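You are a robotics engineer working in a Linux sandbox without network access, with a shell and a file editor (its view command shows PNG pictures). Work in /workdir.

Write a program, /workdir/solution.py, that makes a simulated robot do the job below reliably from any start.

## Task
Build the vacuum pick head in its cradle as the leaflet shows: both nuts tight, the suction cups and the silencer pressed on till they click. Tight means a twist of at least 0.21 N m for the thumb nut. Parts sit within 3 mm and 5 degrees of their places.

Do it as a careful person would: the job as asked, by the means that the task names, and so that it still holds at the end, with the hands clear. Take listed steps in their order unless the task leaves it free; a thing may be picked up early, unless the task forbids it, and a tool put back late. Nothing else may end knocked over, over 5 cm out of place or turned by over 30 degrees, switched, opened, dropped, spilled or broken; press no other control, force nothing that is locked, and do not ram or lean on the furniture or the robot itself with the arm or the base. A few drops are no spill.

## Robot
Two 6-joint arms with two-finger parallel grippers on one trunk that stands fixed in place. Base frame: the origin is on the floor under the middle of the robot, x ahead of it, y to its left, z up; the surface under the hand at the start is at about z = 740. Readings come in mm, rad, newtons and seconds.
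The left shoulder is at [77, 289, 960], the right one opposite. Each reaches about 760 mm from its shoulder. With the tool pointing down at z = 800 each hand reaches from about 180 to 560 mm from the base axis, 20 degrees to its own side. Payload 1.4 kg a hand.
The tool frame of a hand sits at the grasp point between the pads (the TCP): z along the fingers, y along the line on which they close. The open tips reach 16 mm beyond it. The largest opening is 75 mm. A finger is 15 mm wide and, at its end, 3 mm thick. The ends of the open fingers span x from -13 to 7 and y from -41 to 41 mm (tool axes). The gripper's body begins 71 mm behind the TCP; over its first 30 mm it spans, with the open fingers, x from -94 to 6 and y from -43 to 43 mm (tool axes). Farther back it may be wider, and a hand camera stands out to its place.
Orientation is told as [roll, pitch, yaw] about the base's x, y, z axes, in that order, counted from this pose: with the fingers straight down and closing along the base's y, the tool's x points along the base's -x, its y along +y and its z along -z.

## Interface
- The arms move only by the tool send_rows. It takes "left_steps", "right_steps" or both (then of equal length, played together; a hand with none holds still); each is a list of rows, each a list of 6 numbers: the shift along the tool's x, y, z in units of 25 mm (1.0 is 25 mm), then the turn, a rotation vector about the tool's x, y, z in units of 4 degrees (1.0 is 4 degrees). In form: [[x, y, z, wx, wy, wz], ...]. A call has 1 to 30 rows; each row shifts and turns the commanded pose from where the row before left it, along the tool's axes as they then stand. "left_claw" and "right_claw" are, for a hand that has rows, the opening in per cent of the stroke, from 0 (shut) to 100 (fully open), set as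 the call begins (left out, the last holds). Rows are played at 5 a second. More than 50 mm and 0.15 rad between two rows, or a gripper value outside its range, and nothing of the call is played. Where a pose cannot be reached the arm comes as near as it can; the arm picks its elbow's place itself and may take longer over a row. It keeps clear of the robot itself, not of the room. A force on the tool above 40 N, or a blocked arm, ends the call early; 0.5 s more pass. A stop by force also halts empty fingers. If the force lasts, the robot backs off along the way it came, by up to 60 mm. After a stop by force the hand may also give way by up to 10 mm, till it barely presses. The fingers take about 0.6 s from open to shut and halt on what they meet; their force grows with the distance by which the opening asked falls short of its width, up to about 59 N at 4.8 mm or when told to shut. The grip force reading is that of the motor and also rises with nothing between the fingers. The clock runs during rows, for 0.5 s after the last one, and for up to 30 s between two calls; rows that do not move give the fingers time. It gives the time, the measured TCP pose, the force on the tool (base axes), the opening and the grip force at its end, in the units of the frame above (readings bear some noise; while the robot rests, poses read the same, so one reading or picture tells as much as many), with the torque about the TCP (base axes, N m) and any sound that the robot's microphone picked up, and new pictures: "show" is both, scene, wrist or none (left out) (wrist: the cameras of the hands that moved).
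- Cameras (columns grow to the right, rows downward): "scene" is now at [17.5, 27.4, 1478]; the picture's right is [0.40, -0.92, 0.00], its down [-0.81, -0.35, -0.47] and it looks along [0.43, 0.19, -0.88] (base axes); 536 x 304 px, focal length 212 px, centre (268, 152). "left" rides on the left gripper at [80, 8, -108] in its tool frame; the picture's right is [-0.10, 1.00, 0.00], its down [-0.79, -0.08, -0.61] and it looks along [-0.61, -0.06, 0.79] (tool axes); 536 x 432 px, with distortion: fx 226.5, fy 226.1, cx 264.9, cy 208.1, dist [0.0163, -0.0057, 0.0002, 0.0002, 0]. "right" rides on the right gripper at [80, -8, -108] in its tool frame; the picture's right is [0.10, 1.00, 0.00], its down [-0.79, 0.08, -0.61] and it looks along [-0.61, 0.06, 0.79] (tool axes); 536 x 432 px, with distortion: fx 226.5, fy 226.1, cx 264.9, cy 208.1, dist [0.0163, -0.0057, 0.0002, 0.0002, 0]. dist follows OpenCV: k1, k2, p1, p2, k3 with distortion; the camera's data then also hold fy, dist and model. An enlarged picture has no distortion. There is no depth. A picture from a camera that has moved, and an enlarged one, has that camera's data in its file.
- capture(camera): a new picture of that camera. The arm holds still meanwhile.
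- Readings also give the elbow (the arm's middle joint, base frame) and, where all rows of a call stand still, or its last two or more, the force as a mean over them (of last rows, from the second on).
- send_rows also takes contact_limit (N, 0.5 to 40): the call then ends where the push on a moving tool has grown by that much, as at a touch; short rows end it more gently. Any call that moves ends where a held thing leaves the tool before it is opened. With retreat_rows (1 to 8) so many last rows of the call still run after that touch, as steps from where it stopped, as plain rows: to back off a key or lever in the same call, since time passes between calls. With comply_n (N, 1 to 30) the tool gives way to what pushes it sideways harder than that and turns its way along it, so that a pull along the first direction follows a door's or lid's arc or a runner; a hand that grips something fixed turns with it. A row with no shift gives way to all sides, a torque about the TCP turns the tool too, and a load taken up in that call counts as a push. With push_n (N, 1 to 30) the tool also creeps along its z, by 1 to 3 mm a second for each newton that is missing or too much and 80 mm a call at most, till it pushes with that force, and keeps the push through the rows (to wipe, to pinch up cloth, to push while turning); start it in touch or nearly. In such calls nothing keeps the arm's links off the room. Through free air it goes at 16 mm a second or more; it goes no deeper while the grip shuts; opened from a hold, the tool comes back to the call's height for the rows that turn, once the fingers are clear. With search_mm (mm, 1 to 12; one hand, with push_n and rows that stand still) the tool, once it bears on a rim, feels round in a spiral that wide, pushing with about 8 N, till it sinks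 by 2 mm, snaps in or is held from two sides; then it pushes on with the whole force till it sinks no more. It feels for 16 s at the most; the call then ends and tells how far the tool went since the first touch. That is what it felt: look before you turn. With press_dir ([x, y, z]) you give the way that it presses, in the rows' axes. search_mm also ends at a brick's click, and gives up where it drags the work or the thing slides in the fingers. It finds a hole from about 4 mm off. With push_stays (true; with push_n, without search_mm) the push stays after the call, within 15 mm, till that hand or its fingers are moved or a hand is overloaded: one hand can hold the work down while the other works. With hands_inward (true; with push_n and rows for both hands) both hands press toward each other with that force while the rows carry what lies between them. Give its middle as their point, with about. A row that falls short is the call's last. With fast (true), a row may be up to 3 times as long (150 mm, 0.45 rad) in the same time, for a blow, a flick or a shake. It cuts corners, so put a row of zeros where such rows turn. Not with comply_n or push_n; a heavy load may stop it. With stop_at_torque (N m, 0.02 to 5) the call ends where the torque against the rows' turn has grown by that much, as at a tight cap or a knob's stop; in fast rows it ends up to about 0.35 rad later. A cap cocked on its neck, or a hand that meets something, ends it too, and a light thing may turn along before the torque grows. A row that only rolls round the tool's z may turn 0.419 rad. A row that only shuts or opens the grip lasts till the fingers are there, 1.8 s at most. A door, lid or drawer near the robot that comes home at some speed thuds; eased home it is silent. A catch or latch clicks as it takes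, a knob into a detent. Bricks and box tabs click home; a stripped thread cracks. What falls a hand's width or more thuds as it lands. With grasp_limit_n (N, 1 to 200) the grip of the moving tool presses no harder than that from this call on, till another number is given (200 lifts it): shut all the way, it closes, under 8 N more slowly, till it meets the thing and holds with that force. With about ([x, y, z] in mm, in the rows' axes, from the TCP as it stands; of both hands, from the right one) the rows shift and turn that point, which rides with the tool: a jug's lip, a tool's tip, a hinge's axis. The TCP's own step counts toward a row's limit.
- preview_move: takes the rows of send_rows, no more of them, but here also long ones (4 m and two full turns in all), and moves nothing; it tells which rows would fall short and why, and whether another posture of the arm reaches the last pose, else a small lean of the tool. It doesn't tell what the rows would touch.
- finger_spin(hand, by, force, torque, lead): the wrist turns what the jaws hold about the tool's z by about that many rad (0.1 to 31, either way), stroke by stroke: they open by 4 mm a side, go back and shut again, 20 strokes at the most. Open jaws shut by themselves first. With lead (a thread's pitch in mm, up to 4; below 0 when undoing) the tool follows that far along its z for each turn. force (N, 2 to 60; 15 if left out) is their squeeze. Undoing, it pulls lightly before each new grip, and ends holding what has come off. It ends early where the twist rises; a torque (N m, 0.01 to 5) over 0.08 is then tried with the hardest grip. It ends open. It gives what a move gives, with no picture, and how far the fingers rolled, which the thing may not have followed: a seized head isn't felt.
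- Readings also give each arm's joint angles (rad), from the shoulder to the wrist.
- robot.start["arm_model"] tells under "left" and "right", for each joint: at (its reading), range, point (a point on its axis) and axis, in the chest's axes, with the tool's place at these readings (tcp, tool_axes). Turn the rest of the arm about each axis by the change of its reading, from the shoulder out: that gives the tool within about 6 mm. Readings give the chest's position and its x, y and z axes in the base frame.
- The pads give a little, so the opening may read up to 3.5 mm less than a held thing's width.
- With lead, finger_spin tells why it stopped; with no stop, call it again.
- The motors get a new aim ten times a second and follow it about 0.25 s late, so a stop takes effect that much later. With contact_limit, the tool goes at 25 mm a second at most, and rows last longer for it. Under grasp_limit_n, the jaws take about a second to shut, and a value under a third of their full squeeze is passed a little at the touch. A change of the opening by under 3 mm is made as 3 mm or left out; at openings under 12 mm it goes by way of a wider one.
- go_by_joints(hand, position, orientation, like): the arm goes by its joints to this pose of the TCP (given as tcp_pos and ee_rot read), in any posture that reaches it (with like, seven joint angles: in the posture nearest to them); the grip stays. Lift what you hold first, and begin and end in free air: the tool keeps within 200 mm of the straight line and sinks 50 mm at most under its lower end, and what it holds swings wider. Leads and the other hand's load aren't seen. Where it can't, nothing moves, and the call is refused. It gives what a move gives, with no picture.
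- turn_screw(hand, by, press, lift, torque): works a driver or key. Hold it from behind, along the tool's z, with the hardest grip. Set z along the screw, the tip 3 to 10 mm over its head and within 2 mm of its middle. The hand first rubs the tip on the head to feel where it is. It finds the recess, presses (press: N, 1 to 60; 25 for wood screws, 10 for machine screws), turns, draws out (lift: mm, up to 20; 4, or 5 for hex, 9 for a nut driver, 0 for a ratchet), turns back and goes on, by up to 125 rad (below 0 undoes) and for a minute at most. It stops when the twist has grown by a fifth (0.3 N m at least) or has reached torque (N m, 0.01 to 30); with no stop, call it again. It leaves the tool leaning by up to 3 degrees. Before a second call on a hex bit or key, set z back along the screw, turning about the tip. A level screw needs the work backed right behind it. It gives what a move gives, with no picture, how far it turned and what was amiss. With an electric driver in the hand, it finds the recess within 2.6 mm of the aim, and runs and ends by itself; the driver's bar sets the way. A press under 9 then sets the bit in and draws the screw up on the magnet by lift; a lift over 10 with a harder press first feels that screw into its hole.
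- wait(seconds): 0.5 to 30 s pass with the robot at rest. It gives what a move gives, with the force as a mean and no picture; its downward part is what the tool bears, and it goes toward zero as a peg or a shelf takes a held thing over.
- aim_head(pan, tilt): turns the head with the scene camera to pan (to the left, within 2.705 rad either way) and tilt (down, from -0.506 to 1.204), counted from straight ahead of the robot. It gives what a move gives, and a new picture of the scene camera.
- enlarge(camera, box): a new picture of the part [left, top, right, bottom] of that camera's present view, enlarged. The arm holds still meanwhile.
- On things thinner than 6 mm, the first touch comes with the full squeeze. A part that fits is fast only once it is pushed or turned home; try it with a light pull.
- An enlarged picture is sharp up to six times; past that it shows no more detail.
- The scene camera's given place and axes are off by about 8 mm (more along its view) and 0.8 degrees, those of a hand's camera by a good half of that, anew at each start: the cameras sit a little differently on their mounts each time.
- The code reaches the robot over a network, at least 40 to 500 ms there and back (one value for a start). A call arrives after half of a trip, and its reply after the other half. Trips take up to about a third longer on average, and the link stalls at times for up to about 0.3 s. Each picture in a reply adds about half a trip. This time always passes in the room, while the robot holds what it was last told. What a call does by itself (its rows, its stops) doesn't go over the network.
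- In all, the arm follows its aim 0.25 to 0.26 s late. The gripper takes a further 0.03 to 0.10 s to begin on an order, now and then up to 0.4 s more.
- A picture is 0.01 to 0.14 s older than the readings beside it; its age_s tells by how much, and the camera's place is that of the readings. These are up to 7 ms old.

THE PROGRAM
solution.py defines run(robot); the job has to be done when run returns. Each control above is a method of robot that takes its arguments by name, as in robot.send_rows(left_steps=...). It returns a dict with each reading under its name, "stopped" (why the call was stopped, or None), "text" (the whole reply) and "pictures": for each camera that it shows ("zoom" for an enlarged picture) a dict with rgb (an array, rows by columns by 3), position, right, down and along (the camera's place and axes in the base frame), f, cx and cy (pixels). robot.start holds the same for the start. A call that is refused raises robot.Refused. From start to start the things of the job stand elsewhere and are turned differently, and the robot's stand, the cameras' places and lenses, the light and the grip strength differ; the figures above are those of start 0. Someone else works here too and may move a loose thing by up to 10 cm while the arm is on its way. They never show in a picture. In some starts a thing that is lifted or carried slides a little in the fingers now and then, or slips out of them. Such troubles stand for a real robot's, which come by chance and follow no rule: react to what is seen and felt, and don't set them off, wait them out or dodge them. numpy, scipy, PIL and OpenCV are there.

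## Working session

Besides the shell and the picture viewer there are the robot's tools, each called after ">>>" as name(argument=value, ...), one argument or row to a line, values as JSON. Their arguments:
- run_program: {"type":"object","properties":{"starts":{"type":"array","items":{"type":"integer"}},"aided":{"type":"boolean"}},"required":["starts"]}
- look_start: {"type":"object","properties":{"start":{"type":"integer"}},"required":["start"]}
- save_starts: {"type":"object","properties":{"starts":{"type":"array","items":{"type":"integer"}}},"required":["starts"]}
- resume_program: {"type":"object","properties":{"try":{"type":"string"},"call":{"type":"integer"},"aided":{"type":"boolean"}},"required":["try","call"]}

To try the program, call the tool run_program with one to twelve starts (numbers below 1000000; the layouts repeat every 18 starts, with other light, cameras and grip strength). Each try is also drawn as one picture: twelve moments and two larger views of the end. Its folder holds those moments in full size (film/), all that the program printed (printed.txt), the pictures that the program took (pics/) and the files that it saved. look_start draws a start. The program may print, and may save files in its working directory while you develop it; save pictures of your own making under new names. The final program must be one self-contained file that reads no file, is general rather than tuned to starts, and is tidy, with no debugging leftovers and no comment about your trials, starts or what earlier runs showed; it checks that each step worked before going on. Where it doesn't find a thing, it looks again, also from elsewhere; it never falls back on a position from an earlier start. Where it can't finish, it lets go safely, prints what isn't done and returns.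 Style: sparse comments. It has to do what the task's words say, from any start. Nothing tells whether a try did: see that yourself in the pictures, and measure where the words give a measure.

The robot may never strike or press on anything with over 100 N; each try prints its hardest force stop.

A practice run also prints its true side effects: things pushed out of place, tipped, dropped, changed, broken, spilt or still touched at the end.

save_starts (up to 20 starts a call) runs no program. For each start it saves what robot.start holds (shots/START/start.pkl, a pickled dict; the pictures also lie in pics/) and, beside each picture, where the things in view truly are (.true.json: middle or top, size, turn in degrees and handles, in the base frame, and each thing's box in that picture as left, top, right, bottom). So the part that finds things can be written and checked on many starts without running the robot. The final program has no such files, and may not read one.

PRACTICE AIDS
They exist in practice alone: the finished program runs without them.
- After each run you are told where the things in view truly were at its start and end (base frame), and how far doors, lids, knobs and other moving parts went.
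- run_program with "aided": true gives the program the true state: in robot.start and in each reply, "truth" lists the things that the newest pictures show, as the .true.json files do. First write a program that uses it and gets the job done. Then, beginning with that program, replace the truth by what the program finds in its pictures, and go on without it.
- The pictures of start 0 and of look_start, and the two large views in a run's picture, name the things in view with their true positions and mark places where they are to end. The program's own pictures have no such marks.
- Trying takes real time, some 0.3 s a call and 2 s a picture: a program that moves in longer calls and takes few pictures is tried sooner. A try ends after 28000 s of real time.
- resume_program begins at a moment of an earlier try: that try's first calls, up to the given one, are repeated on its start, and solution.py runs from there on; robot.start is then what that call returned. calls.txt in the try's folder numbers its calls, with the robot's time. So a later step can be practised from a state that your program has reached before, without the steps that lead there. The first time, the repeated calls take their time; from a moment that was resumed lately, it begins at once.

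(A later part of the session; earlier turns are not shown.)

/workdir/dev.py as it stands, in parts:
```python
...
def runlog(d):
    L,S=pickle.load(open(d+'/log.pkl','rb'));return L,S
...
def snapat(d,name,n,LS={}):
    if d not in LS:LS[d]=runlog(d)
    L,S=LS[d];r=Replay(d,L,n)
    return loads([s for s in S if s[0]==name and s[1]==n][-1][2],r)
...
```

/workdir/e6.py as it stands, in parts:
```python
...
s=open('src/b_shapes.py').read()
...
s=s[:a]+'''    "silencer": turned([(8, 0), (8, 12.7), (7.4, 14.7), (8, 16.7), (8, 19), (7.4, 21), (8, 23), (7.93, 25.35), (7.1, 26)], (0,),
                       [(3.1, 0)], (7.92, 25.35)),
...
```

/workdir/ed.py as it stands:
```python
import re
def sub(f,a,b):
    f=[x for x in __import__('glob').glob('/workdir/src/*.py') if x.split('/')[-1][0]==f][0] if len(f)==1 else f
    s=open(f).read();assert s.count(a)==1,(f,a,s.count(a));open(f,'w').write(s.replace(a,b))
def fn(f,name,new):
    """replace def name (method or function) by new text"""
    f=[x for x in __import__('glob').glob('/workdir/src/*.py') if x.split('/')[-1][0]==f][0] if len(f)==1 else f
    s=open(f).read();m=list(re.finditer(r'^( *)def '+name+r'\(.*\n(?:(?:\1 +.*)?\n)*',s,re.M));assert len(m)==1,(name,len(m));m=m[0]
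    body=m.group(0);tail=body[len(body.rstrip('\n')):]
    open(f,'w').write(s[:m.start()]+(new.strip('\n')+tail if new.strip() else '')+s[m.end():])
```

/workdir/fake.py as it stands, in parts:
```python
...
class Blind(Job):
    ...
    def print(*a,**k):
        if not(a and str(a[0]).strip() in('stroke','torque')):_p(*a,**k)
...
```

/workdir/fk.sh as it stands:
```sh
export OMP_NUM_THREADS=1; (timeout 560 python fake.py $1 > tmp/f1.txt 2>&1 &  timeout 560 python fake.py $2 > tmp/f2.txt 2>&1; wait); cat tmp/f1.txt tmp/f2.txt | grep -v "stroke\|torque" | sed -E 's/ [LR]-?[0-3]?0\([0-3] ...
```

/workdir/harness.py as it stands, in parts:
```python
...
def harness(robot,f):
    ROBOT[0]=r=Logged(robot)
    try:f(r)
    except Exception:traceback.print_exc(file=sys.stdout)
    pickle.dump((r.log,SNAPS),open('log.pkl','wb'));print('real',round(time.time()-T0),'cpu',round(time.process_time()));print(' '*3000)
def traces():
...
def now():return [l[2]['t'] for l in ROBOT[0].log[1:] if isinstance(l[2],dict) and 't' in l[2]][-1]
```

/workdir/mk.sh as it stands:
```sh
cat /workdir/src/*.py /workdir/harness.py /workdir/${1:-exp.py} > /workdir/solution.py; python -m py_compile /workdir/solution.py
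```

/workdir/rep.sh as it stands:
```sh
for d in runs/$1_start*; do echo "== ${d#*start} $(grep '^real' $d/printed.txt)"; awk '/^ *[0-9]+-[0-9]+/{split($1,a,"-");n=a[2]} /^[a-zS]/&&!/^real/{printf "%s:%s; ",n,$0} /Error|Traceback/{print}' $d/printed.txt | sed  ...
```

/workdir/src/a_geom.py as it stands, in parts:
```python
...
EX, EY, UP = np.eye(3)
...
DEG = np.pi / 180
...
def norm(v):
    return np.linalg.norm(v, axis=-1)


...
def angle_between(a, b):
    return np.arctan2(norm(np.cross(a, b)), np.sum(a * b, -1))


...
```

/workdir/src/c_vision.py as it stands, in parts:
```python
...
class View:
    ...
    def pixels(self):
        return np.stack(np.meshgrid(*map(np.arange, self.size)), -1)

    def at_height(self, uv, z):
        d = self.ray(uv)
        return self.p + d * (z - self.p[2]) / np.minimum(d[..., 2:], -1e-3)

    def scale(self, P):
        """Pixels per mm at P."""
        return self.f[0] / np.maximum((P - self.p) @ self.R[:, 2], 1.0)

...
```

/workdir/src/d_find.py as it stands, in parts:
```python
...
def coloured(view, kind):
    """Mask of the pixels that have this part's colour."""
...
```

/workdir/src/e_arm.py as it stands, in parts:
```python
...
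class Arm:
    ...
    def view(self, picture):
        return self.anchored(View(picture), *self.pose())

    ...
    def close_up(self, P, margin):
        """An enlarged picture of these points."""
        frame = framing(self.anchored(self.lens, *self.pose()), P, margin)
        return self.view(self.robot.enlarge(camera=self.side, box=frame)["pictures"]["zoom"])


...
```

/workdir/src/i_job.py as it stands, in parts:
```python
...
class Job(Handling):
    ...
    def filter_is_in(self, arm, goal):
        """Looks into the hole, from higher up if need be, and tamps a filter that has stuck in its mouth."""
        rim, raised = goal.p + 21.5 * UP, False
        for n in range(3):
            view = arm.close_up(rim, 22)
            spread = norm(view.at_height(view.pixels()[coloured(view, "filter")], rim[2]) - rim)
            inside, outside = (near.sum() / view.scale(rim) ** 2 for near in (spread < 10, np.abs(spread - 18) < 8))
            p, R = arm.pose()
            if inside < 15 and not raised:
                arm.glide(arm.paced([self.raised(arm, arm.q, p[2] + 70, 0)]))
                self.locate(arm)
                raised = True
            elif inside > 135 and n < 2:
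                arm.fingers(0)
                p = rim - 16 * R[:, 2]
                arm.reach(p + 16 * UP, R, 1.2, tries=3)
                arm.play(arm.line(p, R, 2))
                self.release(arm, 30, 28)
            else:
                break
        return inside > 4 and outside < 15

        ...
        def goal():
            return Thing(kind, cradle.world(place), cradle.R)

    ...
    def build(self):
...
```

```bash
cd /workdir && cat src/g_find.py
```

```text
# ---------------------------------------------------------------- taking stock

HEAD_POSES = (0.0, 1.1), (0.15, 1.02), (-0.1, 1.17), (0.05, 1.1)


class Stock(Bench):
    AREA = (np.array([130.0, -430.0]), np.array([790.0, 720.0]))

    def spare(self, kind):
        return [t for t in self.all(kind) if t not in self.built]

    def missing(self, kind):
        return SMALL.get(kind, 1) - len(self.all(kind))

    def scenery(self):
        return self.blockers() + self.all("mat")

    def overview(self):
        """The whole bench from above."""
        tiles = [self.from_above(P + lattice([-95, 95], [-185, 185], [0]), 4) for P in lattice([285, 480, 675], [-225, 145, 515], [MAT])]
        return stitch(self.head, tiles, (170, -560), (900, 760))

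    def gather(self, view, area, kinds, trust=True):
        """Puts the missing parts that show clearly on the map, and returns the doubtful ones."""
        doubtful = []
        for group in ([k for k in kinds if k in HUES], [k for k in kinds if k not in HUES]):
            found = [f for k in group if self.missing(k) for f in find_small(view, k, self.scenery(), area, self.missing(k))]
            for score, thing in distinct(view, found):
                if trust and thing.upright and score > 0.38 and self.missing(thing.kind):
                    self.things.append(thing)
                elif score > 0.12:
                    doubtful.append(thing)
        return doubtful

    def examine(self, arm, guesses, done):
        """Takes a close look at the guesses in view, and returns the others."""
        rest = []
        for guess in guesses:
            view = arm.anchored(arm.lens, *arm.pose())
            sight = unit(view.p - guess.middle)
            P = guess.middle + 25 * sight + lattice([-12, 0, 12], [-12, 0, 12], [0])
            known = [t for t in done if t.kind == guess.kind] + self.all(*SMALL)
            if len(unhidden(view, P, self.blockers())) < 8 or view.scale(guess.p) < 0.6:
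                rest.append(guess)
            elif self.missing(guess.kind) and all(norm(np.cross(t.middle - guess.middle, sight)) > 11 for t in known):
                done.append(guess)
                score, thing = identify(arm.close_up(guess.middle, 42), guess, self.scenery())
                self.things += [thing] * bool(score > 0.22)
        return rest

    def lookouts(self, P):
        """Postures (arm, joints) from which a hand's camera overlooks the bench, and which of the points each one shows."""
        x, y, yaw, pitch = lattice(range(250, 560, 60), range(-330, 600, 75), np.arange(-2, 3) * 0.8, [0, 0.25, 0.5]).T
        p, postures, shown = np.c_[x, y, 0 * x + 905], [], []
        for arm in self.arms:
            R = about(UP, heading(p - arm.kin.base) + yaw) @ about(EY, -pitch) @ DOWNWARD
            q = arm.kin.joints(p, R)
            i = np.flatnonzero((arm.kin.margin(q) > 0.22) & (np.abs(q[:, 0] - 0.25) < 0.8))
            for k in i[self.clearance(BODY_SKIN, p[i], R[i]) > 25]:
                view = arm.anchored(arm.lens, p[k], R[k])
                clear = np.isin(np.arange(len(P)), unhidden(view, P, self.all("stand", "basket", "cradle", "manifold")))
                postures.append((arm, q[k]))
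                shown.append(clear & view.shows(P, 25) & (view.project(P)[:, 1] < 170) & (norm(P - view.p) < 340))
        return postures, np.array(shown)

    def scan(self, arm, q, wanted, guesses):
        self.use(arm)
        self.travel(arm, arm.solve(*arm.kin.pose(q)), STROKE)
        self.locate(arm)
        done = []
        guesses = self.examine(arm, guesses, done)
        for left in (148, 0, 296):
            if wanted():
                view = arm.view(self.robot.enlarge(camera=arm.side, box=[left, 0, left + 240, 194])["pictures"]["zoom"])
                P = view.at_height(lattice(*zip((0, 0), view.size)), MAT)[:, :2].clip(*self.AREA)
                self.examine(arm, self.gather(view, (P.min(0), P.max(0)), wanted(), False)[:4], done)
        return guesses

    def seek(self, wanted, guesses, near=None, looks=14):
        """Scans the likeliest parts of the bench with the hands' cameras, as long as any kind of part is wanted."""
        if not wanted():
            return
        P = lattice(*[np.arange(a, b, 20) for a, b in zip(*self.AREA)], [MAT + 15])
        odds = np.where(ground(P, self.things, 55) > TABLE, 1, 0.15) * np.where(P[:, 1] < self.built[0].p[1], 1, 0.4)
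        odds[unhidden(self.head, P - 12 * EX, self.all("stand"))] /= 4
        for weight, p in [(15 * 0.7 ** k, t.middle) for k, t in enumerate(guesses)] + [(10, near)] * (near is not None):
            odds += weight * np.exp(-(norm(flat(P - p)) / 30) ** 2)
        postures, shown = self.lookouts(P)
        fresh = self.chance.uniform(0.85, 1, len(postures)) / [1 + 0.2 * q[5] ** 2 + (q[0] - 0.2) ** 2 for _, q in postures]
        for _ in range(looks):
            k = (shown @ odds * fresh).argmax()
            try:
                guesses = self.scan(*postures[k], wanted, guesses)
                odds[shown[k]] = np.minimum(odds[shown[k]] * 0.1, 0.6)
            except Failed as trouble:
                print(trouble)
            fresh *= [0.3 if norm(q - postures[k][1]) < 0.6 and arm is postures[k][0] else 1 for arm, q in postures]
            if not wanted():
                break

    def search(self, kind, near=None):
        """Finds a part anew: from above first, then with the hands' cameras."""
        view, count = self.review(), self.missing(kind)
        if kind in SMALL:
            self.seek(lambda: [kind] * (self.missing(kind) == count), self.gather(view, self.AREA, [kind], False), near)
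        for pan, tilt in HEAD_POSES[1:] if kind in LONG else ():
            thing = find_long(view, straight_edges(view), kind, self.things)
            if thing is not None:
                self.things.append(thing)
                break
            view = self.turn_head(pan, tilt)
        if not self.spare(kind):
            raise Failed(f"no {kind} was found")

    def turn_head(self, pan, tilt):
        """Looks from elsewhere, and ties the new view to the map."""
        self.head = View(self.robot.aim_head(pan=pan, tilt=tilt)["pictures"]["scene"])
        view, marks = self.overview(), self.all("mat", "rack", *LONG)
        if marks:
            free = Freedom([view, self.head], marks[0].p, [20, 20, 20, 0.02, 0.02, 0.02])
            snap(view, marks, self.all("stand"), free, [36, 36, 0, 0, 0, 0.03], 4)
            refine([view], marks, self.all("stand"), [free], 8, 8)
        return view

    def review(self):
        """A new overview; if the cradle has been moved, the map follows it with what is built."""
        for arm in self.arms:
            self.park(arm)
        view, cradle = self.overview(), self.built[0]
        if fit_of(view, cradle, self.built) < 0.3:
            found = find_long(view, straight_edges(view), "cradle", [t for t in self.things if t not in self.built])
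            if found is not None:
                way = found.R[:, 0] * np.sign(found.R[:, 0] @ cradle.R[:, 0])
                move = (view.at_height(view.project(found.p), cradle.p[2]) - cradle.p,
                        about(UP, heading(way) - heading(cradle.R[:, 0])), cradle.p)
                for thing in self.built:
                    thing.move(*move)
        return view

    def survey(self):
        self.together([self.parked(arm) for arm in self.arms])
        for arm in self.arms:
            self.calibrate(arm)
        for pan, tilt in HEAD_POSES:
            view = self.turn_head(pan, tilt)
            self.things = find_fixtures(view, self.head)
            if not any(map(self.missing, LONG + ("mat", "leaflet"))):
                break
        if self.missing("cradle"):
            raise Failed("the cradle was not found")
        self.built = self.all("cradle")
        self.seek(lambda: list(filter(self.missing, SMALL)), self.gather(view, self.AREA, SMALL), looks=6)
```

```bash
cd /workdir && export OMP_NUM_THREADS=1 && cat > t74.py <<'EOF'
from dev import *
o=[]
for d in sorted(glob.glob('runs/025*')):
    L,S=runlog(d)
    for nm,n,_ in S:
        if nm!='seated':continue
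        j,(arm,th,goal),k=snapat(d,nm,n)
        if th.kind!='filter':continue
        rim=goal.p+21.5*UP;view=arm.close_up(rim,22);s=''
        r,_,b=cv2.split(cv2.GaussianBlur(view.rgb,(0,0),1.5))
        for m in (coloured(view,'filter'),r>1.5*b+8):
            spread=norm(view.at_height(view.pixels()[m],rim[2])-rim)
            s+='%.0f/%.0f '%tuple(near.sum()/view.scale(rim)**2 for near in (spread<10,np.abs(spread-15.5)<5.5))
        o.append(f'{d[-2:]} a{angle_between(view.p-rim,UP)/DEG:.0f} '+s)
print('| '.join(o))
EOF
python t74.py
```

```text
73 a38 40/0 42/0 | 73 a21 93/0 96/0 | 73 a20 179/13 182/14 | 73 a21 99/0 101/0 | 74 a30 64/0 64/0 | 74 a30 62/0 63/0 | 74 a21 92/0 93/0 | 74 a22 91/0 92/0 | 75 a28 66/0 68/0 | 75 a29 64/0 66/0 | 75 a20 100/0 103/0 | 75 a21 103/0 110/0 | 80 a36 43/0 45/0 | 80 a21 91/0 94/0 | 80 a27 74/0 76/0 | 80 a28 69/0 71/0 | 81 a28 72/0 74/0 | 81 a28 69/0 71/0 | 81 a28 73/0 75/0 | 81 a36 44/0 46/0 | 83 a49 7/0 7/0 | 83 a23 83/0 85/0 | 83 a31 57/0 59/0 | 83 a30 59/0 60/0 | 84 a30 63/0 66/0 | 84 a22 90/0 94/0 | 84 a39 33/0 36/0 | 84 a31 58/0 62/0 | 86 a20 96/0 96/0 | 86 a37 43/0 43/0 | 86 a22 90/0 95/0 | 89 a27 77/0 80/0 | 89 a21 92/0 94/0 | 89 a19 102/0 105/0 | 89 a27 75/0 78/0 
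```

```bash
cd /workdir && python - <<'EOF'
from ed import *
sub('i','np.abs(spread - 18) < 8','np.abs(spread - 16) < 6')
sub('i','inside > 4 and outside < 15','inside > 4 and outside < 25')
EOF
sh fk.sh "4 5 10" "12 13 15"
```

```text
4  | bar | man | fil > > | ste > > R-48(5) >[362,-84](3) | car | pla | nut sw8 sw13 | sil L-20(4) | cup L-20(4) sim 1087 cpu 28
5  | bar | man | fil > > | ste L40(9) > R44(4) > R52(5) >[422,12](3) | car R131(5) >[354,-96]ly(2) L-52(6) >[410,-144](6) L-20(4) | pla | nut sw13 > sw8 | sil > | cup R40(2) > > sim 1272 cpu 65
10  | bar | man | fil L0(4) L-48(7)* >* | ste L112(2) >[266,0]ly(1) R-48(5) >[326,-48](3) | car > | pla | nut sw13 sw13 | sil | cup L-20(4) L-20(4) > sim 1119 cpu 90
12  | bar | man | fil | ste > | car R-44(4) > | pla | nut sw13 > sw13 | sil | cup > sim 1019 cpu 26
13  | bar | man | fil > > > | ste > R44(3) > > > | car R120(4) >[362,-168]ly(1) R62(5) >[338,24](5) | pla | nut sw8 > sw13 | sil > | cup > > sim 1347 cpu 81
15  | bar | man | fil | ste R90(2) >[326,-285]ly(0) R-90(0) >[230,108]ly(0) R-44(5) > L-48(6) >[434,60](4) | car | pla | nut sw13 new sw13 | sil | cup sim 1035 cpu 90
```

```bash
cd /workdir && cp exp.py tmp/exp_trials.py && cat > exp.py <<'EOF'
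class Abort(Exception):pass
class Dev(Job):
    fails=0
    def recover(s,g):
        s.fails+=1
        if s.fails>8 or now()>1900:raise Abort()
        return Job.recover(s,g)
def run(robot):
    traces();harness(robot,lambda r:Dev(r).build())
EOF
sh mk.sh && cp -r src tmp/src_027
```

```text
(no output)
```

>>> run_program(
  starts=[90,94,95,96,97,100,101,102,103,104,105,106],
  aided=true,
)

```text
start 90: the program ran to its end; ended at 1214 s after 816 calls; force stops 0; side effects: none; picture: runs/027_start90/film.png
truly, at the start (base frame, mm): build cradle middle [401.0, 290.0, 764.0], turned -176.0 degrees; carrier bar middle [400.0, 405.0, 782.0], turned 0.0 degrees; vacuum manifold middle [400.0, 480.0, 758.0], turned 0.0 degrees; clamp plate middle [400.0, 555.0, 759.0], turned 0.0 degrees; bronze filter middle [297.0, -184.0, 751.0], turned -43.0 degrees; cup stem middle [534.0, 110.0, 770.0], turned -61.0 degrees; bronze filter middle [450.0, -27.0, 751.0], turned 81.0 degrees; cup stem middle [544.0, 144.0, 770.0], turned -159.0 degrees; bronze filter middle [284.0, -142.0, 751.0], turned -58.0 degrees; cup stem middle [478.0, 63.0, 770.0], turned 165.0 degrees; bronze filter middle [313.0, -65.0, 751.0], turned -93.0 degrees; cup stem middle [422.0, 83.0, 770.0], turned 42.0 degrees; venturi cartridge middle [546.0, -142.0, 769.0], turned -9.0 degrees; suction cup middle [332.0, 37.0, 758.0], turned 96.0 degrees; suction cup middle [326.0, -129.0, 758.0], turned -148.0 degrees; suction cup middle [400.0, -36.0, 758.0], turned -79.0 degrees
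truly, at the end (base frame, mm): build cradle middle [401.0, 290.0, 764.0], turned -176.0 degrees; carrier bar middle [400.0, 291.0, 798.0], turned 4.0 degrees; vacuum manifold middle [400.0, 291.0, 796.0], turned 4.0 degrees; clamp plate middle [400.0, 291.0, 812.0], turned 4.0 degrees; cup stem middle [438.0, 293.0, 821.0], turned -38.0 degrees; cup stem middle [476.0, 296.0, 821.0], turned -165.0 degrees; venturi cartridge middle [400.0, 291.0, 810.0], turned 101.0 degrees; suction cup middle [324.0, 286.0, 849.0], turned 135.0 degrees; suction cup middle [438.0, 293.0, 849.0], turned -89.0 degrees; suction cup middle [362.0, 288.0, 849.0], turned -40.0 degrees; suction cup middle [476.0, 296.0, 849.0], turned -20.0 degrees; silencer middle [400.0, 291.0, 838.0], turned 171.0 degrees; thumb nut middle [283.0, 283.0, 824.0], turned 92.0 degrees; thumb nut middle [518.0, 298.0, 824.0], turned -162.0 degrees; box leaflet middle [884.0, -265.0, 1493.0], turned -90.0 degrees

start 94: the program ran to its end; ended at 1194 s after 822 calls; force stops 0; side effects: none; picture: runs/027_start94/film.png
truly, at the start (base frame, mm): build cradle middle [420.0, 200.0, 764.0], turned -90.0 degrees; carrier bar middle [400.0, 405.0, 782.0], turned 0.0 degrees; vacuum manifold middle [400.0, 480.0, 758.0], turned 0.0 degrees; clamp plate middle [400.0, 555.0, 759.0], turned 0.0 degrees; bronze filter middle [289.0, -181.0, 751.0], turned -156.0 degrees; cup stem middle [575.0, -92.0, 764.0], turned 29.0 degrees; bronze filter middle [379.0, -201.0, 751.0], turned 151.0 degrees; bronze filter middle [330.0, 37.0, 751.0], turned -53.0 degrees; cup stem middle [549.0, 178.0, 770.0], turned 31.0 degrees; bronze filter middle [322.0, -9.0, 751.0], turned 171.0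 degrees; cup stem middle [323.0, -237.0, 746.0], turned 179.0 degrees; venturi cartridge middle [249.0, -69.0, 769.0], turned -106.0 degrees; suction cup middle [288.0, -91.0, 758.0], turned 148.0 degrees; suction cup middle [464.0, 17.0, 758.0], turned 33.0 degrees; suction cup middle [370.0, -161.0, 758.0], turned -49.0 degrees; suction cup middle [423.0, -10.0, 758.0], turned -85.0 degrees
truly, at the end (base frame, mm): build cradle middle [420.0, 200.0, 764.0], turned -90.0 degrees; carrier bar middle [420.0, 201.0, 798.0], turned -90.0 degrees; vacuum manifold middle [419.0, 201.0, 796.0], turned -90.0 degrees; clamp plate middle [420.0, 200.0, 812.0], turned -90.0 degrees; cup stem middle [419.0, 163.0, 821.0], turned 76.0 degrees; cup stem middle [420.0, 239.0, 821.0], turned -113.0 degrees; cup stem middle [420.0, 277.0, 821.0], turned 34.0 degrees; cup stem middle [419.0, 125.0, 821.0], turned 100.0 degrees; venturi cartridge middle [420.0, 200.0, 810.0], turned -58.0 degrees; suction cup middle [419.0, 163.0, 849.0], turned -164.0 degrees; suction cup middle [420.0, 277.0, 849.0], turned 62.0 degrees; suction cup middle [419.0, 125.0, 849.0], turned 2.0 degrees; suction cup middle [420.0, 238.0, 849.0], turned -58.0 degrees; silencer middle [420.0, 200.0, 838.0], turned 131.0 degrees; thumb nut middle [420.0, 319.0, 824.0], turned 161.0 degrees; thumb nut middle [419.0, 83.0, 824.0], turned -106.0 degrees

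start 95: the program ran to its end; ended at 1929 s after 1329 calls; force stops 0; side effects: none; picture: runs/027_start95/film.png
truly, at the start (base frame, mm): build cradle middle [477.0, 203.0, 764.0], turned -169.0 degrees; carrier bar middle [500.0, 405.0, 782.0], turned 0.0 degrees; vacuum manifold middle [500.0, 480.0, 758.0], turned 0.0 degrees; clamp plate middle [500.0, 555.0, 759.0], turned 0.0 degrees; bronze filter middle [415.0, -185.0, 751.0], turned -69.0 degrees; cup stem middle [641.0, -13.0, 770.0], turned 23.0 degrees; bronze filter middle [427.0, -144.0, 751.0], turned 15.0 degrees; cup stem middle [699.0, -90.0, 764.0], turned 140.0 degrees; bronze filter middle [530.0, 28.0, 751.0], turned 20.0 degrees; bronze filter middle [380.0, -68.0, 751.0], turned 83.0 degrees; cup stem middle [460.0, 91.0, 770.0], turned 128.0 degrees; venturi cartridge middle [699.0, -146.0, 749.0], turned -87.0 degrees; suction cup middle [440.0, -48.0, 758.0], turned -78.0 degrees; suction cup middle [569.0, -15.0, 758.0], turned 58.0 degrees; suction cup middle [480.0, -41.0, 758.0], turned -61.0 degrees; suction cup middle [500.0, -110.0, 758.0], turned -24.0 degrees
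truly, at the end (base frame, mm): build cradle middle [477.0, 203.0, 764.0], turned -169.0 degrees; carrier bar middle [478.0, 203.0, 798.0], turned 10.0 degrees; vacuum manifold middle [477.0, 204.0, 796.0], turned 10.0 degrees; clamp plate middle [478.0, 204.0, 812.0], turned 10.0 degrees; cup stem middle [515.0, 211.0, 821.0], turned 67.0 degrees; cup stem middle [552.0, 218.0, 821.0], turned -136.0 degrees; venturi cartridge middle [478.0, 204.0, 810.0], turned -1.0 degrees; suction cup middle [403.0, 190.0, 849.0], turned -58.0 degrees; suction cup middle [515.0, 211.0, 849.0], turned 101.0 degrees; suction cup middle [440.0, 197.0, 849.0], turned -31.0 degrees; suction cup middle [552.0, 218.0, 849.0], turned 46.0 degrees; silencer middle [478.0, 204.0, 838.0], turned -85.0 degrees; thumb nut middle [362.0, 182.0, 824.0], turned -6.0 degrees; thumb nut middle [594.0, 224.0, 824.0], turned 15.0 degrees

start 96: the program ran to its end; ended at 1445 s after 936 calls; force stops 0; side effects: none; picture: runs/027_start96/film.png
truly, at the start (base frame, mm): build cradle middle [470.0, 100.0, 764.0], turned -90.0 degrees; carrier bar middle [450.0, 305.0, 782.0], turned 0.0 degrees; vacuum manifold middle [450.0, 380.0, 758.0], turned 0.0 degrees; clamp plate middle [450.0, 455.0, 759.0], turned 0.0 degrees; bronze filter middle [374.0, -182.0, 751.0], turned 126.0 degrees; cup stem middle [612.0, -190.0, 770.0], turned -16.0 degrees; bronze filter middle [385.0, -298.0, 751.0], turned -79.0 degrees; cup stem middle [629.0, -132.0, 764.0], turned 84.0 degrees; bronze filter middle [452.0, -192.0, 751.0], turned 165.0 degrees; cup stem middle [526.0, -139.0, 770.0], turned -44.0 degrees; bronze filter middle [482.0, -193.0, 751.0], turned -149.0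 degrees; cup stem middle [286.0, -107.0, 770.0], turned 76.0 degrees; venturi cartridge middle [611.0, -263.0, 769.0], turned -7.0 degrees; suction cup middle [378.0, -55.0, 758.0], turned 122.0 degrees; suction cup middle [325.0, -284.0, 758.0], turned 142.0 degrees; suction cup middle [448.0, -270.0, 758.0], turned 67.0 degrees
truly, at the end (base frame, mm): build cradle middle [470.0, 100.0, 764.0], turned -90.0 degrees; carrier bar middle [470.0, 101.0, 798.0], turned -90.0 degrees; vacuum manifold middle [469.0, 100.0, 796.0], turned -90.0 degrees; clamp plate middle [470.0, 102.0, 812.0], turned -90.0 degrees; cup stem middle [469.0, 177.0, 821.0], turned 67.0 degrees; cup stem middle [469.0, 139.0, 821.0], turned 146.0 degrees; cup stem middle [469.0, 25.0, 821.0], turned -19.0 degrees; cup stem middle [469.0, 63.0, 821.0], turned 106.0 degrees; venturi cartridge middle [469.0, 101.0, 810.0], turned 83.0 degrees; suction cup middle [469.0, 63.0, 849.0], turned 137.0 degrees; suction cup middle [469.0, 25.0, 849.0], turned 42.0 degrees; suction cup middle [469.0, 177.0, 849.0], turned -142.0 degrees; suction cup middle [469.0, 139.0, 849.0], turned 134.0 degrees; silencer middle [469.0, 101.0, 838.0], turned 19.0 degrees; thumb nut middle [469.0, -17.0, 824.0], turned -173.0 degrees; thumb nut middle [470.0, 219.0, 824.0], turned 125.0 degrees

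start 97: the program ran to its end; ended at 1627 s after 1059 calls; force stops 0; side effects: none; picture: runs/027_start97/film.png
truly, at the start (base frame, mm): build cradle middle [325.0, 232.0, 764.0], turned 174.0 degrees; carrier bar middle [350.0, 455.0, 782.0], turned 0.0 degrees; vacuum manifold middle [350.0, 530.0, 758.0], turned 0.0 degrees; clamp plate middle [350.0, 605.0, 759.0], turned 0.0 degrees; bronze filter middle [241.0, -105.0, 751.0], turned -103.0 degrees; cup stem middle [452.0, 345.0, 770.0], turned -63.0 degrees; bronze filter middle [375.0, 53.0, 751.0], turned -46.0 degrees; cup stem middle [425.0, 16.0, 770.0], turned 151.0 degrees; bronze filter middle [289.0, 0.0, 751.0], turned -3.0 degrees; cup stem middle [541.0, 234.0, 761.0], turned -107.0 degrees; bronze filter middle [351.0, -47.0, 751.0], turned 85.0 degrees; cup stem middle [432.0, -102.0, 770.0], turned 40.0 degrees; venturi cartridge middle [546.0, -146.0, 749.0], turned 90.0 degrees; suction cup middle [228.0, 71.0, 758.0], turned 63.0 degrees; suction cup middle [223.0, -149.0, 758.0], turned -65.0 degrees; suction cup middle [291.0, -68.0, 758.0], turned -17.0 degrees
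truly, at the end (base frame, mm): build cradle middle [325.0, 232.0, 764.0], turned 174.0 degrees; carrier bar middle [325.0, 233.0, 798.0], turned -6.0 degrees; vacuum manifold middle [324.0, 233.0, 796.0], turned -6.0 degrees; clamp plate middle [325.0, 233.0, 812.0], turned -6.0 degrees; cup stem middle [286.0, 237.0, 821.0], turned 176.0 degrees; cup stem middle [400.0, 226.0, 821.0], turned -133.0 degrees; suction cup middle [249.0, 240.0, 849.0], turned 129.0 degrees; suction cup middle [400.0, 226.0, 849.0], turned -116.0 degrees; suction cup middle [286.0, 237.0, 849.0], turned 85.0 degrees; suction cup middle [362.0, 229.0, 849.0], turned 75.0 degrees; silencer middle [324.0, 233.0, 838.0], turned -29.0 degrees; thumb nut middle [207.0, 244.0, 824.0], turned 125.0 degrees; thumb nut middle [442.0, 221.0, 824.0], turned 128.0 degrees; box leaflet middle [834.0, -215.0, 1493.0], turned -90.0 degrees; blue t-shirt middle [531.0, -301.0, 762.0], its own corners (two of the hem, then the upper outer ends) [[690.0, -410.0, 780.0], [421.0, -401.0, 774.0], [374.0, -278.0, 760.0], [669.0, -255.0, 777.0]], the middle of its top edge [496.0, -176.0, 784.0], 23% lying open; head leaflet middle [640.0, 250.0, 873.0], turned -90.0 degrees

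start 100: the program ran to its end; ended at 1564 s after 925 calls; force stops 0; side effects: none; picture: runs/027_start100/film.png
truly, at the start (base frame, mm): build cradle middle [390.0, 200.0, 764.0], turned -120.0 degrees; carrier bar middle [400.0, 405.0, 782.0], turned 0.0 degrees; vacuum manifold middle [474.0, 479.0, 758.0], turned -4.0 degrees; clamp plate middle [400.0, 555.0, 759.0], turned 0.0 degrees; bronze filter middle [318.0, -158.0, 751.0], turned 137.0 degrees; cup stem middle [524.0, 223.0, 770.0], turned 96.0 degrees; bronze filter middle [469.0, -86.0, 751.0], turned -18.0 degrees; cup stem middle [547.0, -82.0, 770.0], turned 109.0 degrees; bronze filter middle [395.0, -211.0, 747.0], turned 177.0 degrees; cup stem middle [589.0, 55.0, 752.0], turned -99.0 degrees; bronze filter middle [403.0, -110.0, 751.0], turned -80.0 degrees; cup stem middle [236.0, -168.0, 770.0], turned 39.0 degrees; venturi cartridge middle [515.0, -172.0, 769.0], turned 90.0 degrees; suction cup middle [443.0, -152.0, 758.0], turned 77.0 degrees; suction cup middle [280.0, -149.0, 758.0], turned 73.0 degrees; suction cup middle [329.0, -192.0, 758.0], turned -97.0 degrees
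truly, at the end (base frame, mm): build cradle middle [390.0, 200.0, 764.0], turned -120.0 degrees; carrier bar middle [390.0, 201.0, 798.0], turned 60.0 degrees; vacuum manifold middle [389.0, 201.0, 796.0], turned 60.0 degrees; clamp plate middle [389.0, 201.0, 812.0], turned 60.0 degrees; cup stem middle [351.0, 135.0, 821.0], turned 79.0 degrees; cup stem middle [408.0, 234.0, 821.0], turned 130.0 degrees; cup stem middle [428.0, 266.0, 821.0], turned -102.0 degrees; cup stem middle [370.0, 168.0, 821.0], turned 101.0 degrees; venturi cartridge middle [389.0, 201.0, 810.0], turned 172.0 degrees; suction cup middle [370.0, 168.0, 849.0], turned 104.0 degrees; suction cup middle [351.0, 135.0, 849.0], turned 110.0 degrees; suction cup middle [408.0, 234.0, 849.0], turned 131.0 degrees; suction cup middle [428.0, 266.0, 849.0], turned 73.0 degrees; silencer middle [389.0, 201.0, 838.0], turned 133.0 degrees; thumb nut middle [330.0, 99.0, 824.0], turned 25.0 degrees; thumb nut middle [449.0, 303.0, 824.0], turned 168.0 degrees

start 101: the program ran to its end; ended at 1963 s after 1141 calls; force stops 0; side effects: none; picture: runs/027_start101/film.png
truly, at the start (base frame, mm): build cradle middle [492.0, 169.0, 764.0], turned -30.0 degrees; carrier bar middle [500.0, 355.0, 782.0], turned 0.0 degrees; vacuum manifold middle [500.0, 430.0, 758.0], turned 0.0 degrees; clamp plate middle [500.0, 505.0, 759.0], turned 0.0 degrees; bronze filter middle [559.0, -240.0, 751.0], turned 10.0 degrees; cup stem middle [648.0, -97.0, 770.0], turned -95.0 degrees; bronze filter middle [400.0, -206.0, 751.0], turned 80.0 degrees; cup stem middle [705.0, -140.0, 764.0], turned -70.0 degrees; bronze filter middle [420.0, -247.0, 751.0], turned 156.0 degrees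; cup stem middle [650.0, -6.0, 770.0], turned 68.0 degrees; bronze filter middle [563.0, -201.0, 751.0], turned -22.0 degrees; cup stem middle [504.0, -1.0, 770.0], turned -173.0 degrees; venturi cartridge middle [337.0, -34.0, 769.0], turned 152.0 degrees; suction cup middle [380.0, -159.0, 758.0], turned 156.0 degrees; suction cup middle [529.0, -104.0, 758.0], turned 28.0 degrees; suction cup middle [504.0, -214.0, 758.0], turned 88.0 degrees
truly, at the end (base frame, mm): build cradle middle [492.0, 169.0, 764.0], turned -31.0 degrees; carrier bar middle [493.0, 169.0, 798.0], turned -31.0 degrees; vacuum manifold middle [492.0, 169.0, 796.0], turned -31.0 degrees; clamp plate middle [492.0, 169.0, 812.0], turned -31.0 degrees; cup stem middle [525.0, 149.0, 821.0], turned -35.0 degrees; cup stem middle [558.0, 130.0, 821.0], turned -32.0 degrees; suction cup middle [427.0, 207.0, 849.0], turned 154.0 degrees; suction cup middle [459.0, 188.0, 849.0], turned 116.0 degrees; suction cup middle [558.0, 130.0, 849.0], turned 126.0 degrees; suction cup middle [525.0, 149.0, 849.0], turned -82.0 degrees; silencer middle [492.0, 169.0, 838.0], turned -115.0 degrees; thumb nut middle [391.0, 229.0, 824.0], turned -46.0 degrees; thumb nut middle [594.0, 109.0, 824.0], turned -8.0 degrees

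start 102: the program ran to its end; ended at 1519 s after 871 calls; force stops 0; side effects: none; picture: runs/027_start102/film.png
truly, at the start (base frame, mm): build cradle middle [420.0, 150.0, 764.0], turned -90.0 degrees; carrier bar middle [400.0, 355.0, 782.0], turned 0.0 degrees; vacuum manifold middle [521.0, 432.0, 758.0], turned -6.0 degrees; clamp plate middle [400.0, 505.0, 759.0], turned 0.0 degrees; bronze filter middle [314.0, -33.0, 751.0], turned 159.0 degrees; cup stem middle [597.0, -125.0, 764.0], turned 161.0 degrees; bronze filter middle [369.0, -92.0, 751.0], turned -118.0 degrees; cup stem middle [538.0, 6.0, 770.0], turned 139.0 degrees; bronze filter middle [319.0, -195.0, 751.0], turned 149.0 degrees; cup stem middle [532.0, 199.0, 770.0], turned 18.0 degrees; bronze filter middle [323.0, -81.0, 751.0], turned -168.0 degrees; cup stem middle [239.0, -17.0, 770.0], turned 16.0 degrees; venturi cartridge middle [327.0, -289.0, 749.0], turned 0.0 degrees; suction cup middle [459.0, -103.0, 758.0], turned 22.0 degrees; suction cup middle [286.0, -74.0, 758.0], turned 112.0 degrees; suction cup middle [470.0, -48.0, 758.0], turned 101.0 degrees
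truly, at the end (base frame, mm): build cradle middle [420.0, 150.0, 764.0], turned -90.0 degrees; carrier bar middle [420.0, 150.0, 798.0], turned -90.0 degrees; vacuum manifold middle [419.0, 150.0, 796.0], turned -90.0 degrees; clamp plate middle [420.0, 151.0, 812.0], turned -90.0 degrees; cup stem middle [419.0, 227.0, 821.0], turned -124.0 degrees; cup stem middle [419.0, 74.0, 821.0], turned 152.0 degrees; cup stem middle [419.0, 112.0, 821.0], turned -12.0 degrees; cup stem middle [419.0, 189.0, 821.0], turned 57.0 degrees; venturi cartridge middle [420.0, 150.0, 810.0], turned 91.0 degrees; suction cup middle [419.0, 112.0, 849.0], turned 45.0 degrees; suction cup middle [419.0, 189.0, 849.0], turned 175.0 degrees; suction cup middle [419.0, 74.0, 849.0], turned 94.0 degrees; suction cup middle [419.0, 227.0, 849.0], turned 50.0 degrees; silencer middle [420.0, 150.0, 838.0], turned 122.0 degrees; thumb nut middle [419.0, 32.0, 824.0], turned -159.0 degrees; thumb nut middle [420.0, 268.0, 824.0], turned -103.0 degrees

start 103: the program ran to its end; ended at 1777 s after 1108 calls; force stops 0; side effects: none; picture: runs/027_start103/film.png
truly, at the start (base frame, mm): build cradle middle [470.0, 150.0, 764.0], turned -90.0 degrees; carrier bar middle [450.0, 355.0, 782.0], turned 0.0 degrees; vacuum manifold middle [463.0, 612.0, 752.0], turned -177.0 degrees; clamp plate middle [450.0, 505.0, 759.0], turned 0.0 degrees; bronze filter middle [376.0, -160.0, 751.0], turned -53.0 degrees; cup stem middle [531.0, -83.0, 770.0], turned 46.0 degrees; bronze filter middle [431.0, -229.0, 751.0], turned 42.0 degrees; cup stem middle [591.0, 158.0, 770.0], turned -166.0 degrees; bronze filter middle [343.0, -9.0, 751.0], turned -24.0 degrees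; cup stem middle [607.0, 4.0, 770.0], turned -13.0 degrees; bronze filter middle [342.0, -200.0, 751.0], turned 23.0 degrees; cup stem middle [565.0, -179.0, 770.0], turned 90.0 degrees; venturi cartridge middle [643.0, -219.0, 749.0], turned 91.0 degrees; suction cup middle [447.0, -42.0, 758.0], turned 64.0 degrees; suction cup middle [363.0, -236.0, 758.0], turned -73.0 degrees; suction cup middle [488.0, -56.0, 758.0], turned 131.0 degrees
truly, at the end (base frame, mm): build cradle middle [470.0, 150.0, 764.0], turned -90.0 degrees; carrier bar middle [470.0, 150.0, 798.0], turned -90.0 degrees; vacuum manifold middle [469.0, 151.0, 796.0], turned 90.0 degrees; clamp plate middle [469.0, 150.0, 812.0], turned -90.0 degrees; cup stem middle [469.0, 189.0, 821.0], turned 101.0 degrees; cup stem middle [469.0, 74.0, 821.0], turned 179.0 degrees; cup stem middle [469.0, 112.0, 821.0], turned 70.0 degrees; cup stem middle [469.0, 227.0, 821.0], turned 165.0 degrees; venturi cartridge middle [469.0, 150.0, 810.0], turned 92.0 degrees; suction cup middle [469.0, 74.0, 849.0], turned 42.0 degrees; suction cup middle [469.0, 227.0, 849.0], turned 3.0 degrees; suction cup middle [469.0, 112.0, 849.0], turned 139.0 degrees; suction cup middle [469.0, 189.0, 849.0], turned -66.0 degrees; silencer middle [469.0, 150.0, 838.0], turned 59.0 degrees; thumb nut middle [469.0, 32.0, 824.0], turned 144.0 degrees; thumb nut middle [470.0, 268.0, 824.0], turned 61.0 degrees

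start 104: the program ran to its end; ended at 1051 s after 658 calls; force stops 0; side effects: none; picture: runs/027_start104/film.png
truly, at the start (base frame, mm): build cradle middle [320.0, 118.0, 764.0], turned -33.0 degrees; carrier bar middle [351.0, 350.0, 782.0], turned 8.0 degrees; vacuum manifold middle [300.0, 430.0, 758.0], turned 0.0 degrees; clamp plate middle [300.0, 505.0, 759.0], turned 0.0 degrees; bronze filter middle [245.0, -166.0, 751.0], turned 95.0 degrees; cup stem middle [380.0, -130.0, 770.0], turned -170.0 degrees; bronze filter middle [304.0, -103.0, 751.0], turned -122.0 degrees; cup stem middle [377.0, -53.0, 770.0], turned 131.0 degrees; bronze filter middle [200.0, -180.0, 751.0], turned -14.0 degrees; cup stem middle [496.0, -157.0, 764.0], turned -23.0 degrees; bronze filter middle [224.0, -27.0, 751.0], turned -135.0 degrees; cup stem middle [462.0, -178.0, 770.0], turned 44.0 degrees; venturi cartridge middle [385.0, -234.0, 769.0], turned -113.0 degrees; suction cup middle [295.0, -57.0, 758.0], turned -45.0 degrees; suction cup middle [260.0, -93.0, 758.0], turned 90.0 degrees; suction cup middle [289.0, -252.0, 758.0], turned -67.0 degrees
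truly, at the end (base frame, mm): build cradle middle [320.0, 118.0, 764.0], turned -33.0 degrees; carrier bar middle [319.0, 118.0, 798.0], turned -33.0 degrees; clamp plate middle [319.0, 118.0, 812.0], turned -33.0 degrees; cup stem middle [350.0, 97.0, 821.0], turned -135.0 degrees; cup stem middle [383.0, 76.0, 821.0], turned 136.0 degrees; cup stem middle [255.0, 158.0, 821.0], turned 24.0 degrees; cup stem middle [287.0, 138.0, 821.0], turned 86.0 degrees; venturi cartridge middle [319.0, 118.0, 810.0], turned -52.0 degrees; suction cup middle [295.0, -57.0, 758.0], turned -45.0 degrees; suction cup middle [260.0, -93.0, 758.0], turned 90.0 degrees; suction cup middle [289.0, -252.0, 758.0], turned -67.0 degrees; suction cup middle [300.0, -202.0, 758.0], turned 140.0 degrees; silencer middle [241.0, -216.0, 759.0], turned -52.0 degrees; thumb nut middle [177.0, -114.0, 754.0], turned 165.0 degrees; kit board middle [301.0, 150.0, 747.0], turned -90.0 degrees; box leaflet middle [784.0, -315.0, 1493.0], turned -90.0 degrees

start 105: the program ran to its end; ended at 1564 s after 798 calls; force stops 0; side effects: none; picture: runs/027_start105/film.png
truly, at the start (base frame, mm): build cradle middle [320.0, 100.0, 764.0], turned -90.0 degrees; carrier bar middle [300.0, 305.0, 782.0], turned 0.0 degrees; vacuum manifold middle [300.0, 380.0, 758.0], turned 0.0 degrees; clamp plate middle [300.0, 455.0, 759.0], turned 0.0 degrees; bronze filter middle [218.0, -272.0, 751.0], turned -113.0 degrees; cup stem middle [486.0, -66.0, 759.0], turned 47.0 degrees; bronze filter middle [299.0, -151.0, 751.0], turned -175.0 degrees; cup stem middle [449.0, -17.0, 770.0], turned 154.0 degrees; bronze filter middle [330.0, -272.0, 751.0], turned -164.0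 degrees; cup stem middle [416.0, 25.0, 770.0], turned -105.0 degrees; bronze filter middle [223.0, -67.0, 751.0], turned 93.0 degrees; cup stem middle [498.0, -222.0, 746.0], turned 129.0 degrees; venturi cartridge middle [415.0, -272.0, 769.0], turned 90.0 degrees; suction cup middle [196.0, -151.0, 758.0], turned 51.0 degrees; suction cup middle [315.0, -196.0, 758.0], turned 39.0 degrees; suction cup middle [272.0, -283.0, 758.0], turned 43.0 degrees
truly, at the end (base frame, mm): build cradle middle [320.0, 100.0, 764.0], turned -90.0 degrees; carrier bar middle [319.0, 101.0, 798.0], turned -90.0 degrees; vacuum manifold middle [319.0, 101.0, 796.0], turned -90.0 degrees; clamp plate middle [319.0, 100.0, 812.0], turned -90.0 degrees; cup stem middle [319.0, 63.0, 821.0], turned -94.0 degrees; cup stem middle [319.0, 139.0, 821.0], turned 170.0 degrees; cup stem middle [319.0, 177.0, 821.0], turned -100.0 degrees; cup stem middle [319.0, 25.0, 821.0], turned -40.0 degrees; venturi cartridge middle [319.0, 101.0, 810.0], turned 147.0 degrees; suction cup middle [196.0, -151.0, 758.0], turned 51.0 degrees; suction cup middle [315.0, -196.0, 758.0], turned 39.0 degrees; suction cup middle [272.0, -283.0, 758.0], turned 43.0 degrees; suction cup middle [368.0, -188.0, 758.0], turned 165.0 degrees; silencer middle [185.0, -80.0, 759.0], turned -149.0 degrees; thumb nut middle [319.0, 219.0, 824.0], turned 35.0 degrees; thumb nut middle [170.0, -255.0, 754.0], turned 93.0 degrees

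start 106: the program ran to its end; ended at 1443 s after 846 calls; force stops 0; side effects: none; picture: runs/027_start106/film.png
truly, at the start (base frame, mm): build cradle middle [255.0, 214.0, 764.0], turned -85.0 degrees; carrier bar middle [300.0, 405.0, 782.0], turned 0.0 degrees; vacuum manifold middle [300.0, 480.0, 758.0], turned 0.0 degrees; clamp plate middle [300.0, 555.0, 759.0], turned 0.0 degrees; bronze filter middle [298.0, -153.0, 751.0], turned 155.0 degrees; cup stem middle [446.0, -71.0, 770.0], turned -77.0 degrees; bronze filter middle [194.0, -169.0, 751.0], turned 28.0 degrees; cup stem middle [436.0, 205.0, 770.0], turned -153.0 degrees; bronze filter middle [237.0, -186.0, 751.0], turned 6.0 degrees; cup stem middle [426.0, 110.0, 770.0], turned -21.0 degrees; bronze filter middle [355.0, 20.0, 751.0], turned -20.0 degrees; cup stem middle [462.0, -143.0, 770.0], turned -38.0 degrees; venturi cartridge middle [441.0, -184.0, 769.0], turned 80.0 degrees; suction cup middle [264.0, -143.0, 758.0], turned 78.0 degrees; suction cup middle [299.0, -48.0, 758.0], turned 88.0 degrees; suction cup middle [286.0, -94.0, 758.0], turned -60.0 degrees
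truly, at the end (base frame, mm): build cradle middle [255.0, 214.0, 764.0], turned -85.0 degrees; carrier bar middle [255.0, 215.0, 798.0], turned -85.0 degrees; vacuum manifold middle [254.0, 215.0, 796.0], turned -85.0 degrees; clamp plate middle [254.0, 215.0, 812.0], turned -85.0 degrees; cup stem middle [252.0, 253.0, 821.0], turned -6.0 degrees; cup stem middle [258.0, 177.0, 821.0], turned -172.0 degrees; cup stem middle [261.0, 140.0, 821.0], turned -42.0 degrees; cup stem middle [248.0, 291.0, 821.0], turned 33.0 degrees; venturi cartridge middle [255.0, 216.0, 810.0], turned 128.0 degrees; suction cup middle [248.0, 291.0, 849.0], turned -172.0 degrees; suction cup middle [261.0, 140.0, 849.0], turned 89.0 degrees; suction cup middle [252.0, 253.0, 849.0], turned 22.0 degrees; suction cup middle [258.0, 177.0, 849.0], turned 96.0 degrees; silencer middle [255.0, 216.0, 838.0], turned -86.0 degrees; thumb nut middle [265.0, 97.0, 824.0], turned -81.0 degrees; thumb nut middle [244.0, 332.0, 824.0], turned -27.0 degrees
```

```bash
cd /workdir && sh rep.sh 027
```

```text
== 100 real 3927 cpu 380
71:manifold slipped out of fingers; 801:out of right arm's reach; 826:cup is not where it was; 

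== 101 real 5306 cpu 232

== 102 real 3997 cpu 365
136:filter is held too deep; 373:cartridge is not where it was; 

== 103 real 4467 cpu 296
882:silencer did not click; 1035:cup is not where it was; 

== 104 real 2460 cpu 203
161:filter is held too deep; 487:left arm was stopped: it would meet robot; 511:left arm was stopped: it would meet robot; 540:left arm was stopped: it would meet robot; 569:left arm was stopped: it would meet robot; 598:left arm was stopped: it would meet robot; 627:left arm was stopped: it would meet robot; 656:left arm was stopped: it would meet robot; 658:left arm was stopped: it would meet robot; Traceback (most recent call last):

== 105 real 3688 cpu 571
268:stem slipped out of fingers; 601:nut cannot be taken from where it is; 634:nut cannot be taken from where it is; 661:nut cannot be taken from where it is; 688:nut cannot be taken from where it is; 714:nut cannot be taken from where it is; 745:nut cannot be taken from where it is; 771:nut cannot be taken from where it is; 798:nut cannot be taken from where it is; Traceback (most recent call last):

== 106 real 3491 cpu 169
129:filter is not where it was; 164:filter is held too deep; 

== 90 real 3099 cpu 139
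173:filter is held too deep; 

== 94 real 3133 cpu 219
762:cup is not where it was; 

== 95 real 4842 cpu 319
207:filter was missed; 685:plate jammed; 893:nut slipped out of fingers; 

== 96 real 3529 cpu 245

== 97 real 4684 cpu 648
315:cartridge cannot be taken from where it is; 463:left arm was stopped: it would meet robot; 468:left arm was stopped: it would meet robot; 818:cup is not where it was; 963:cup would not go in; 
```

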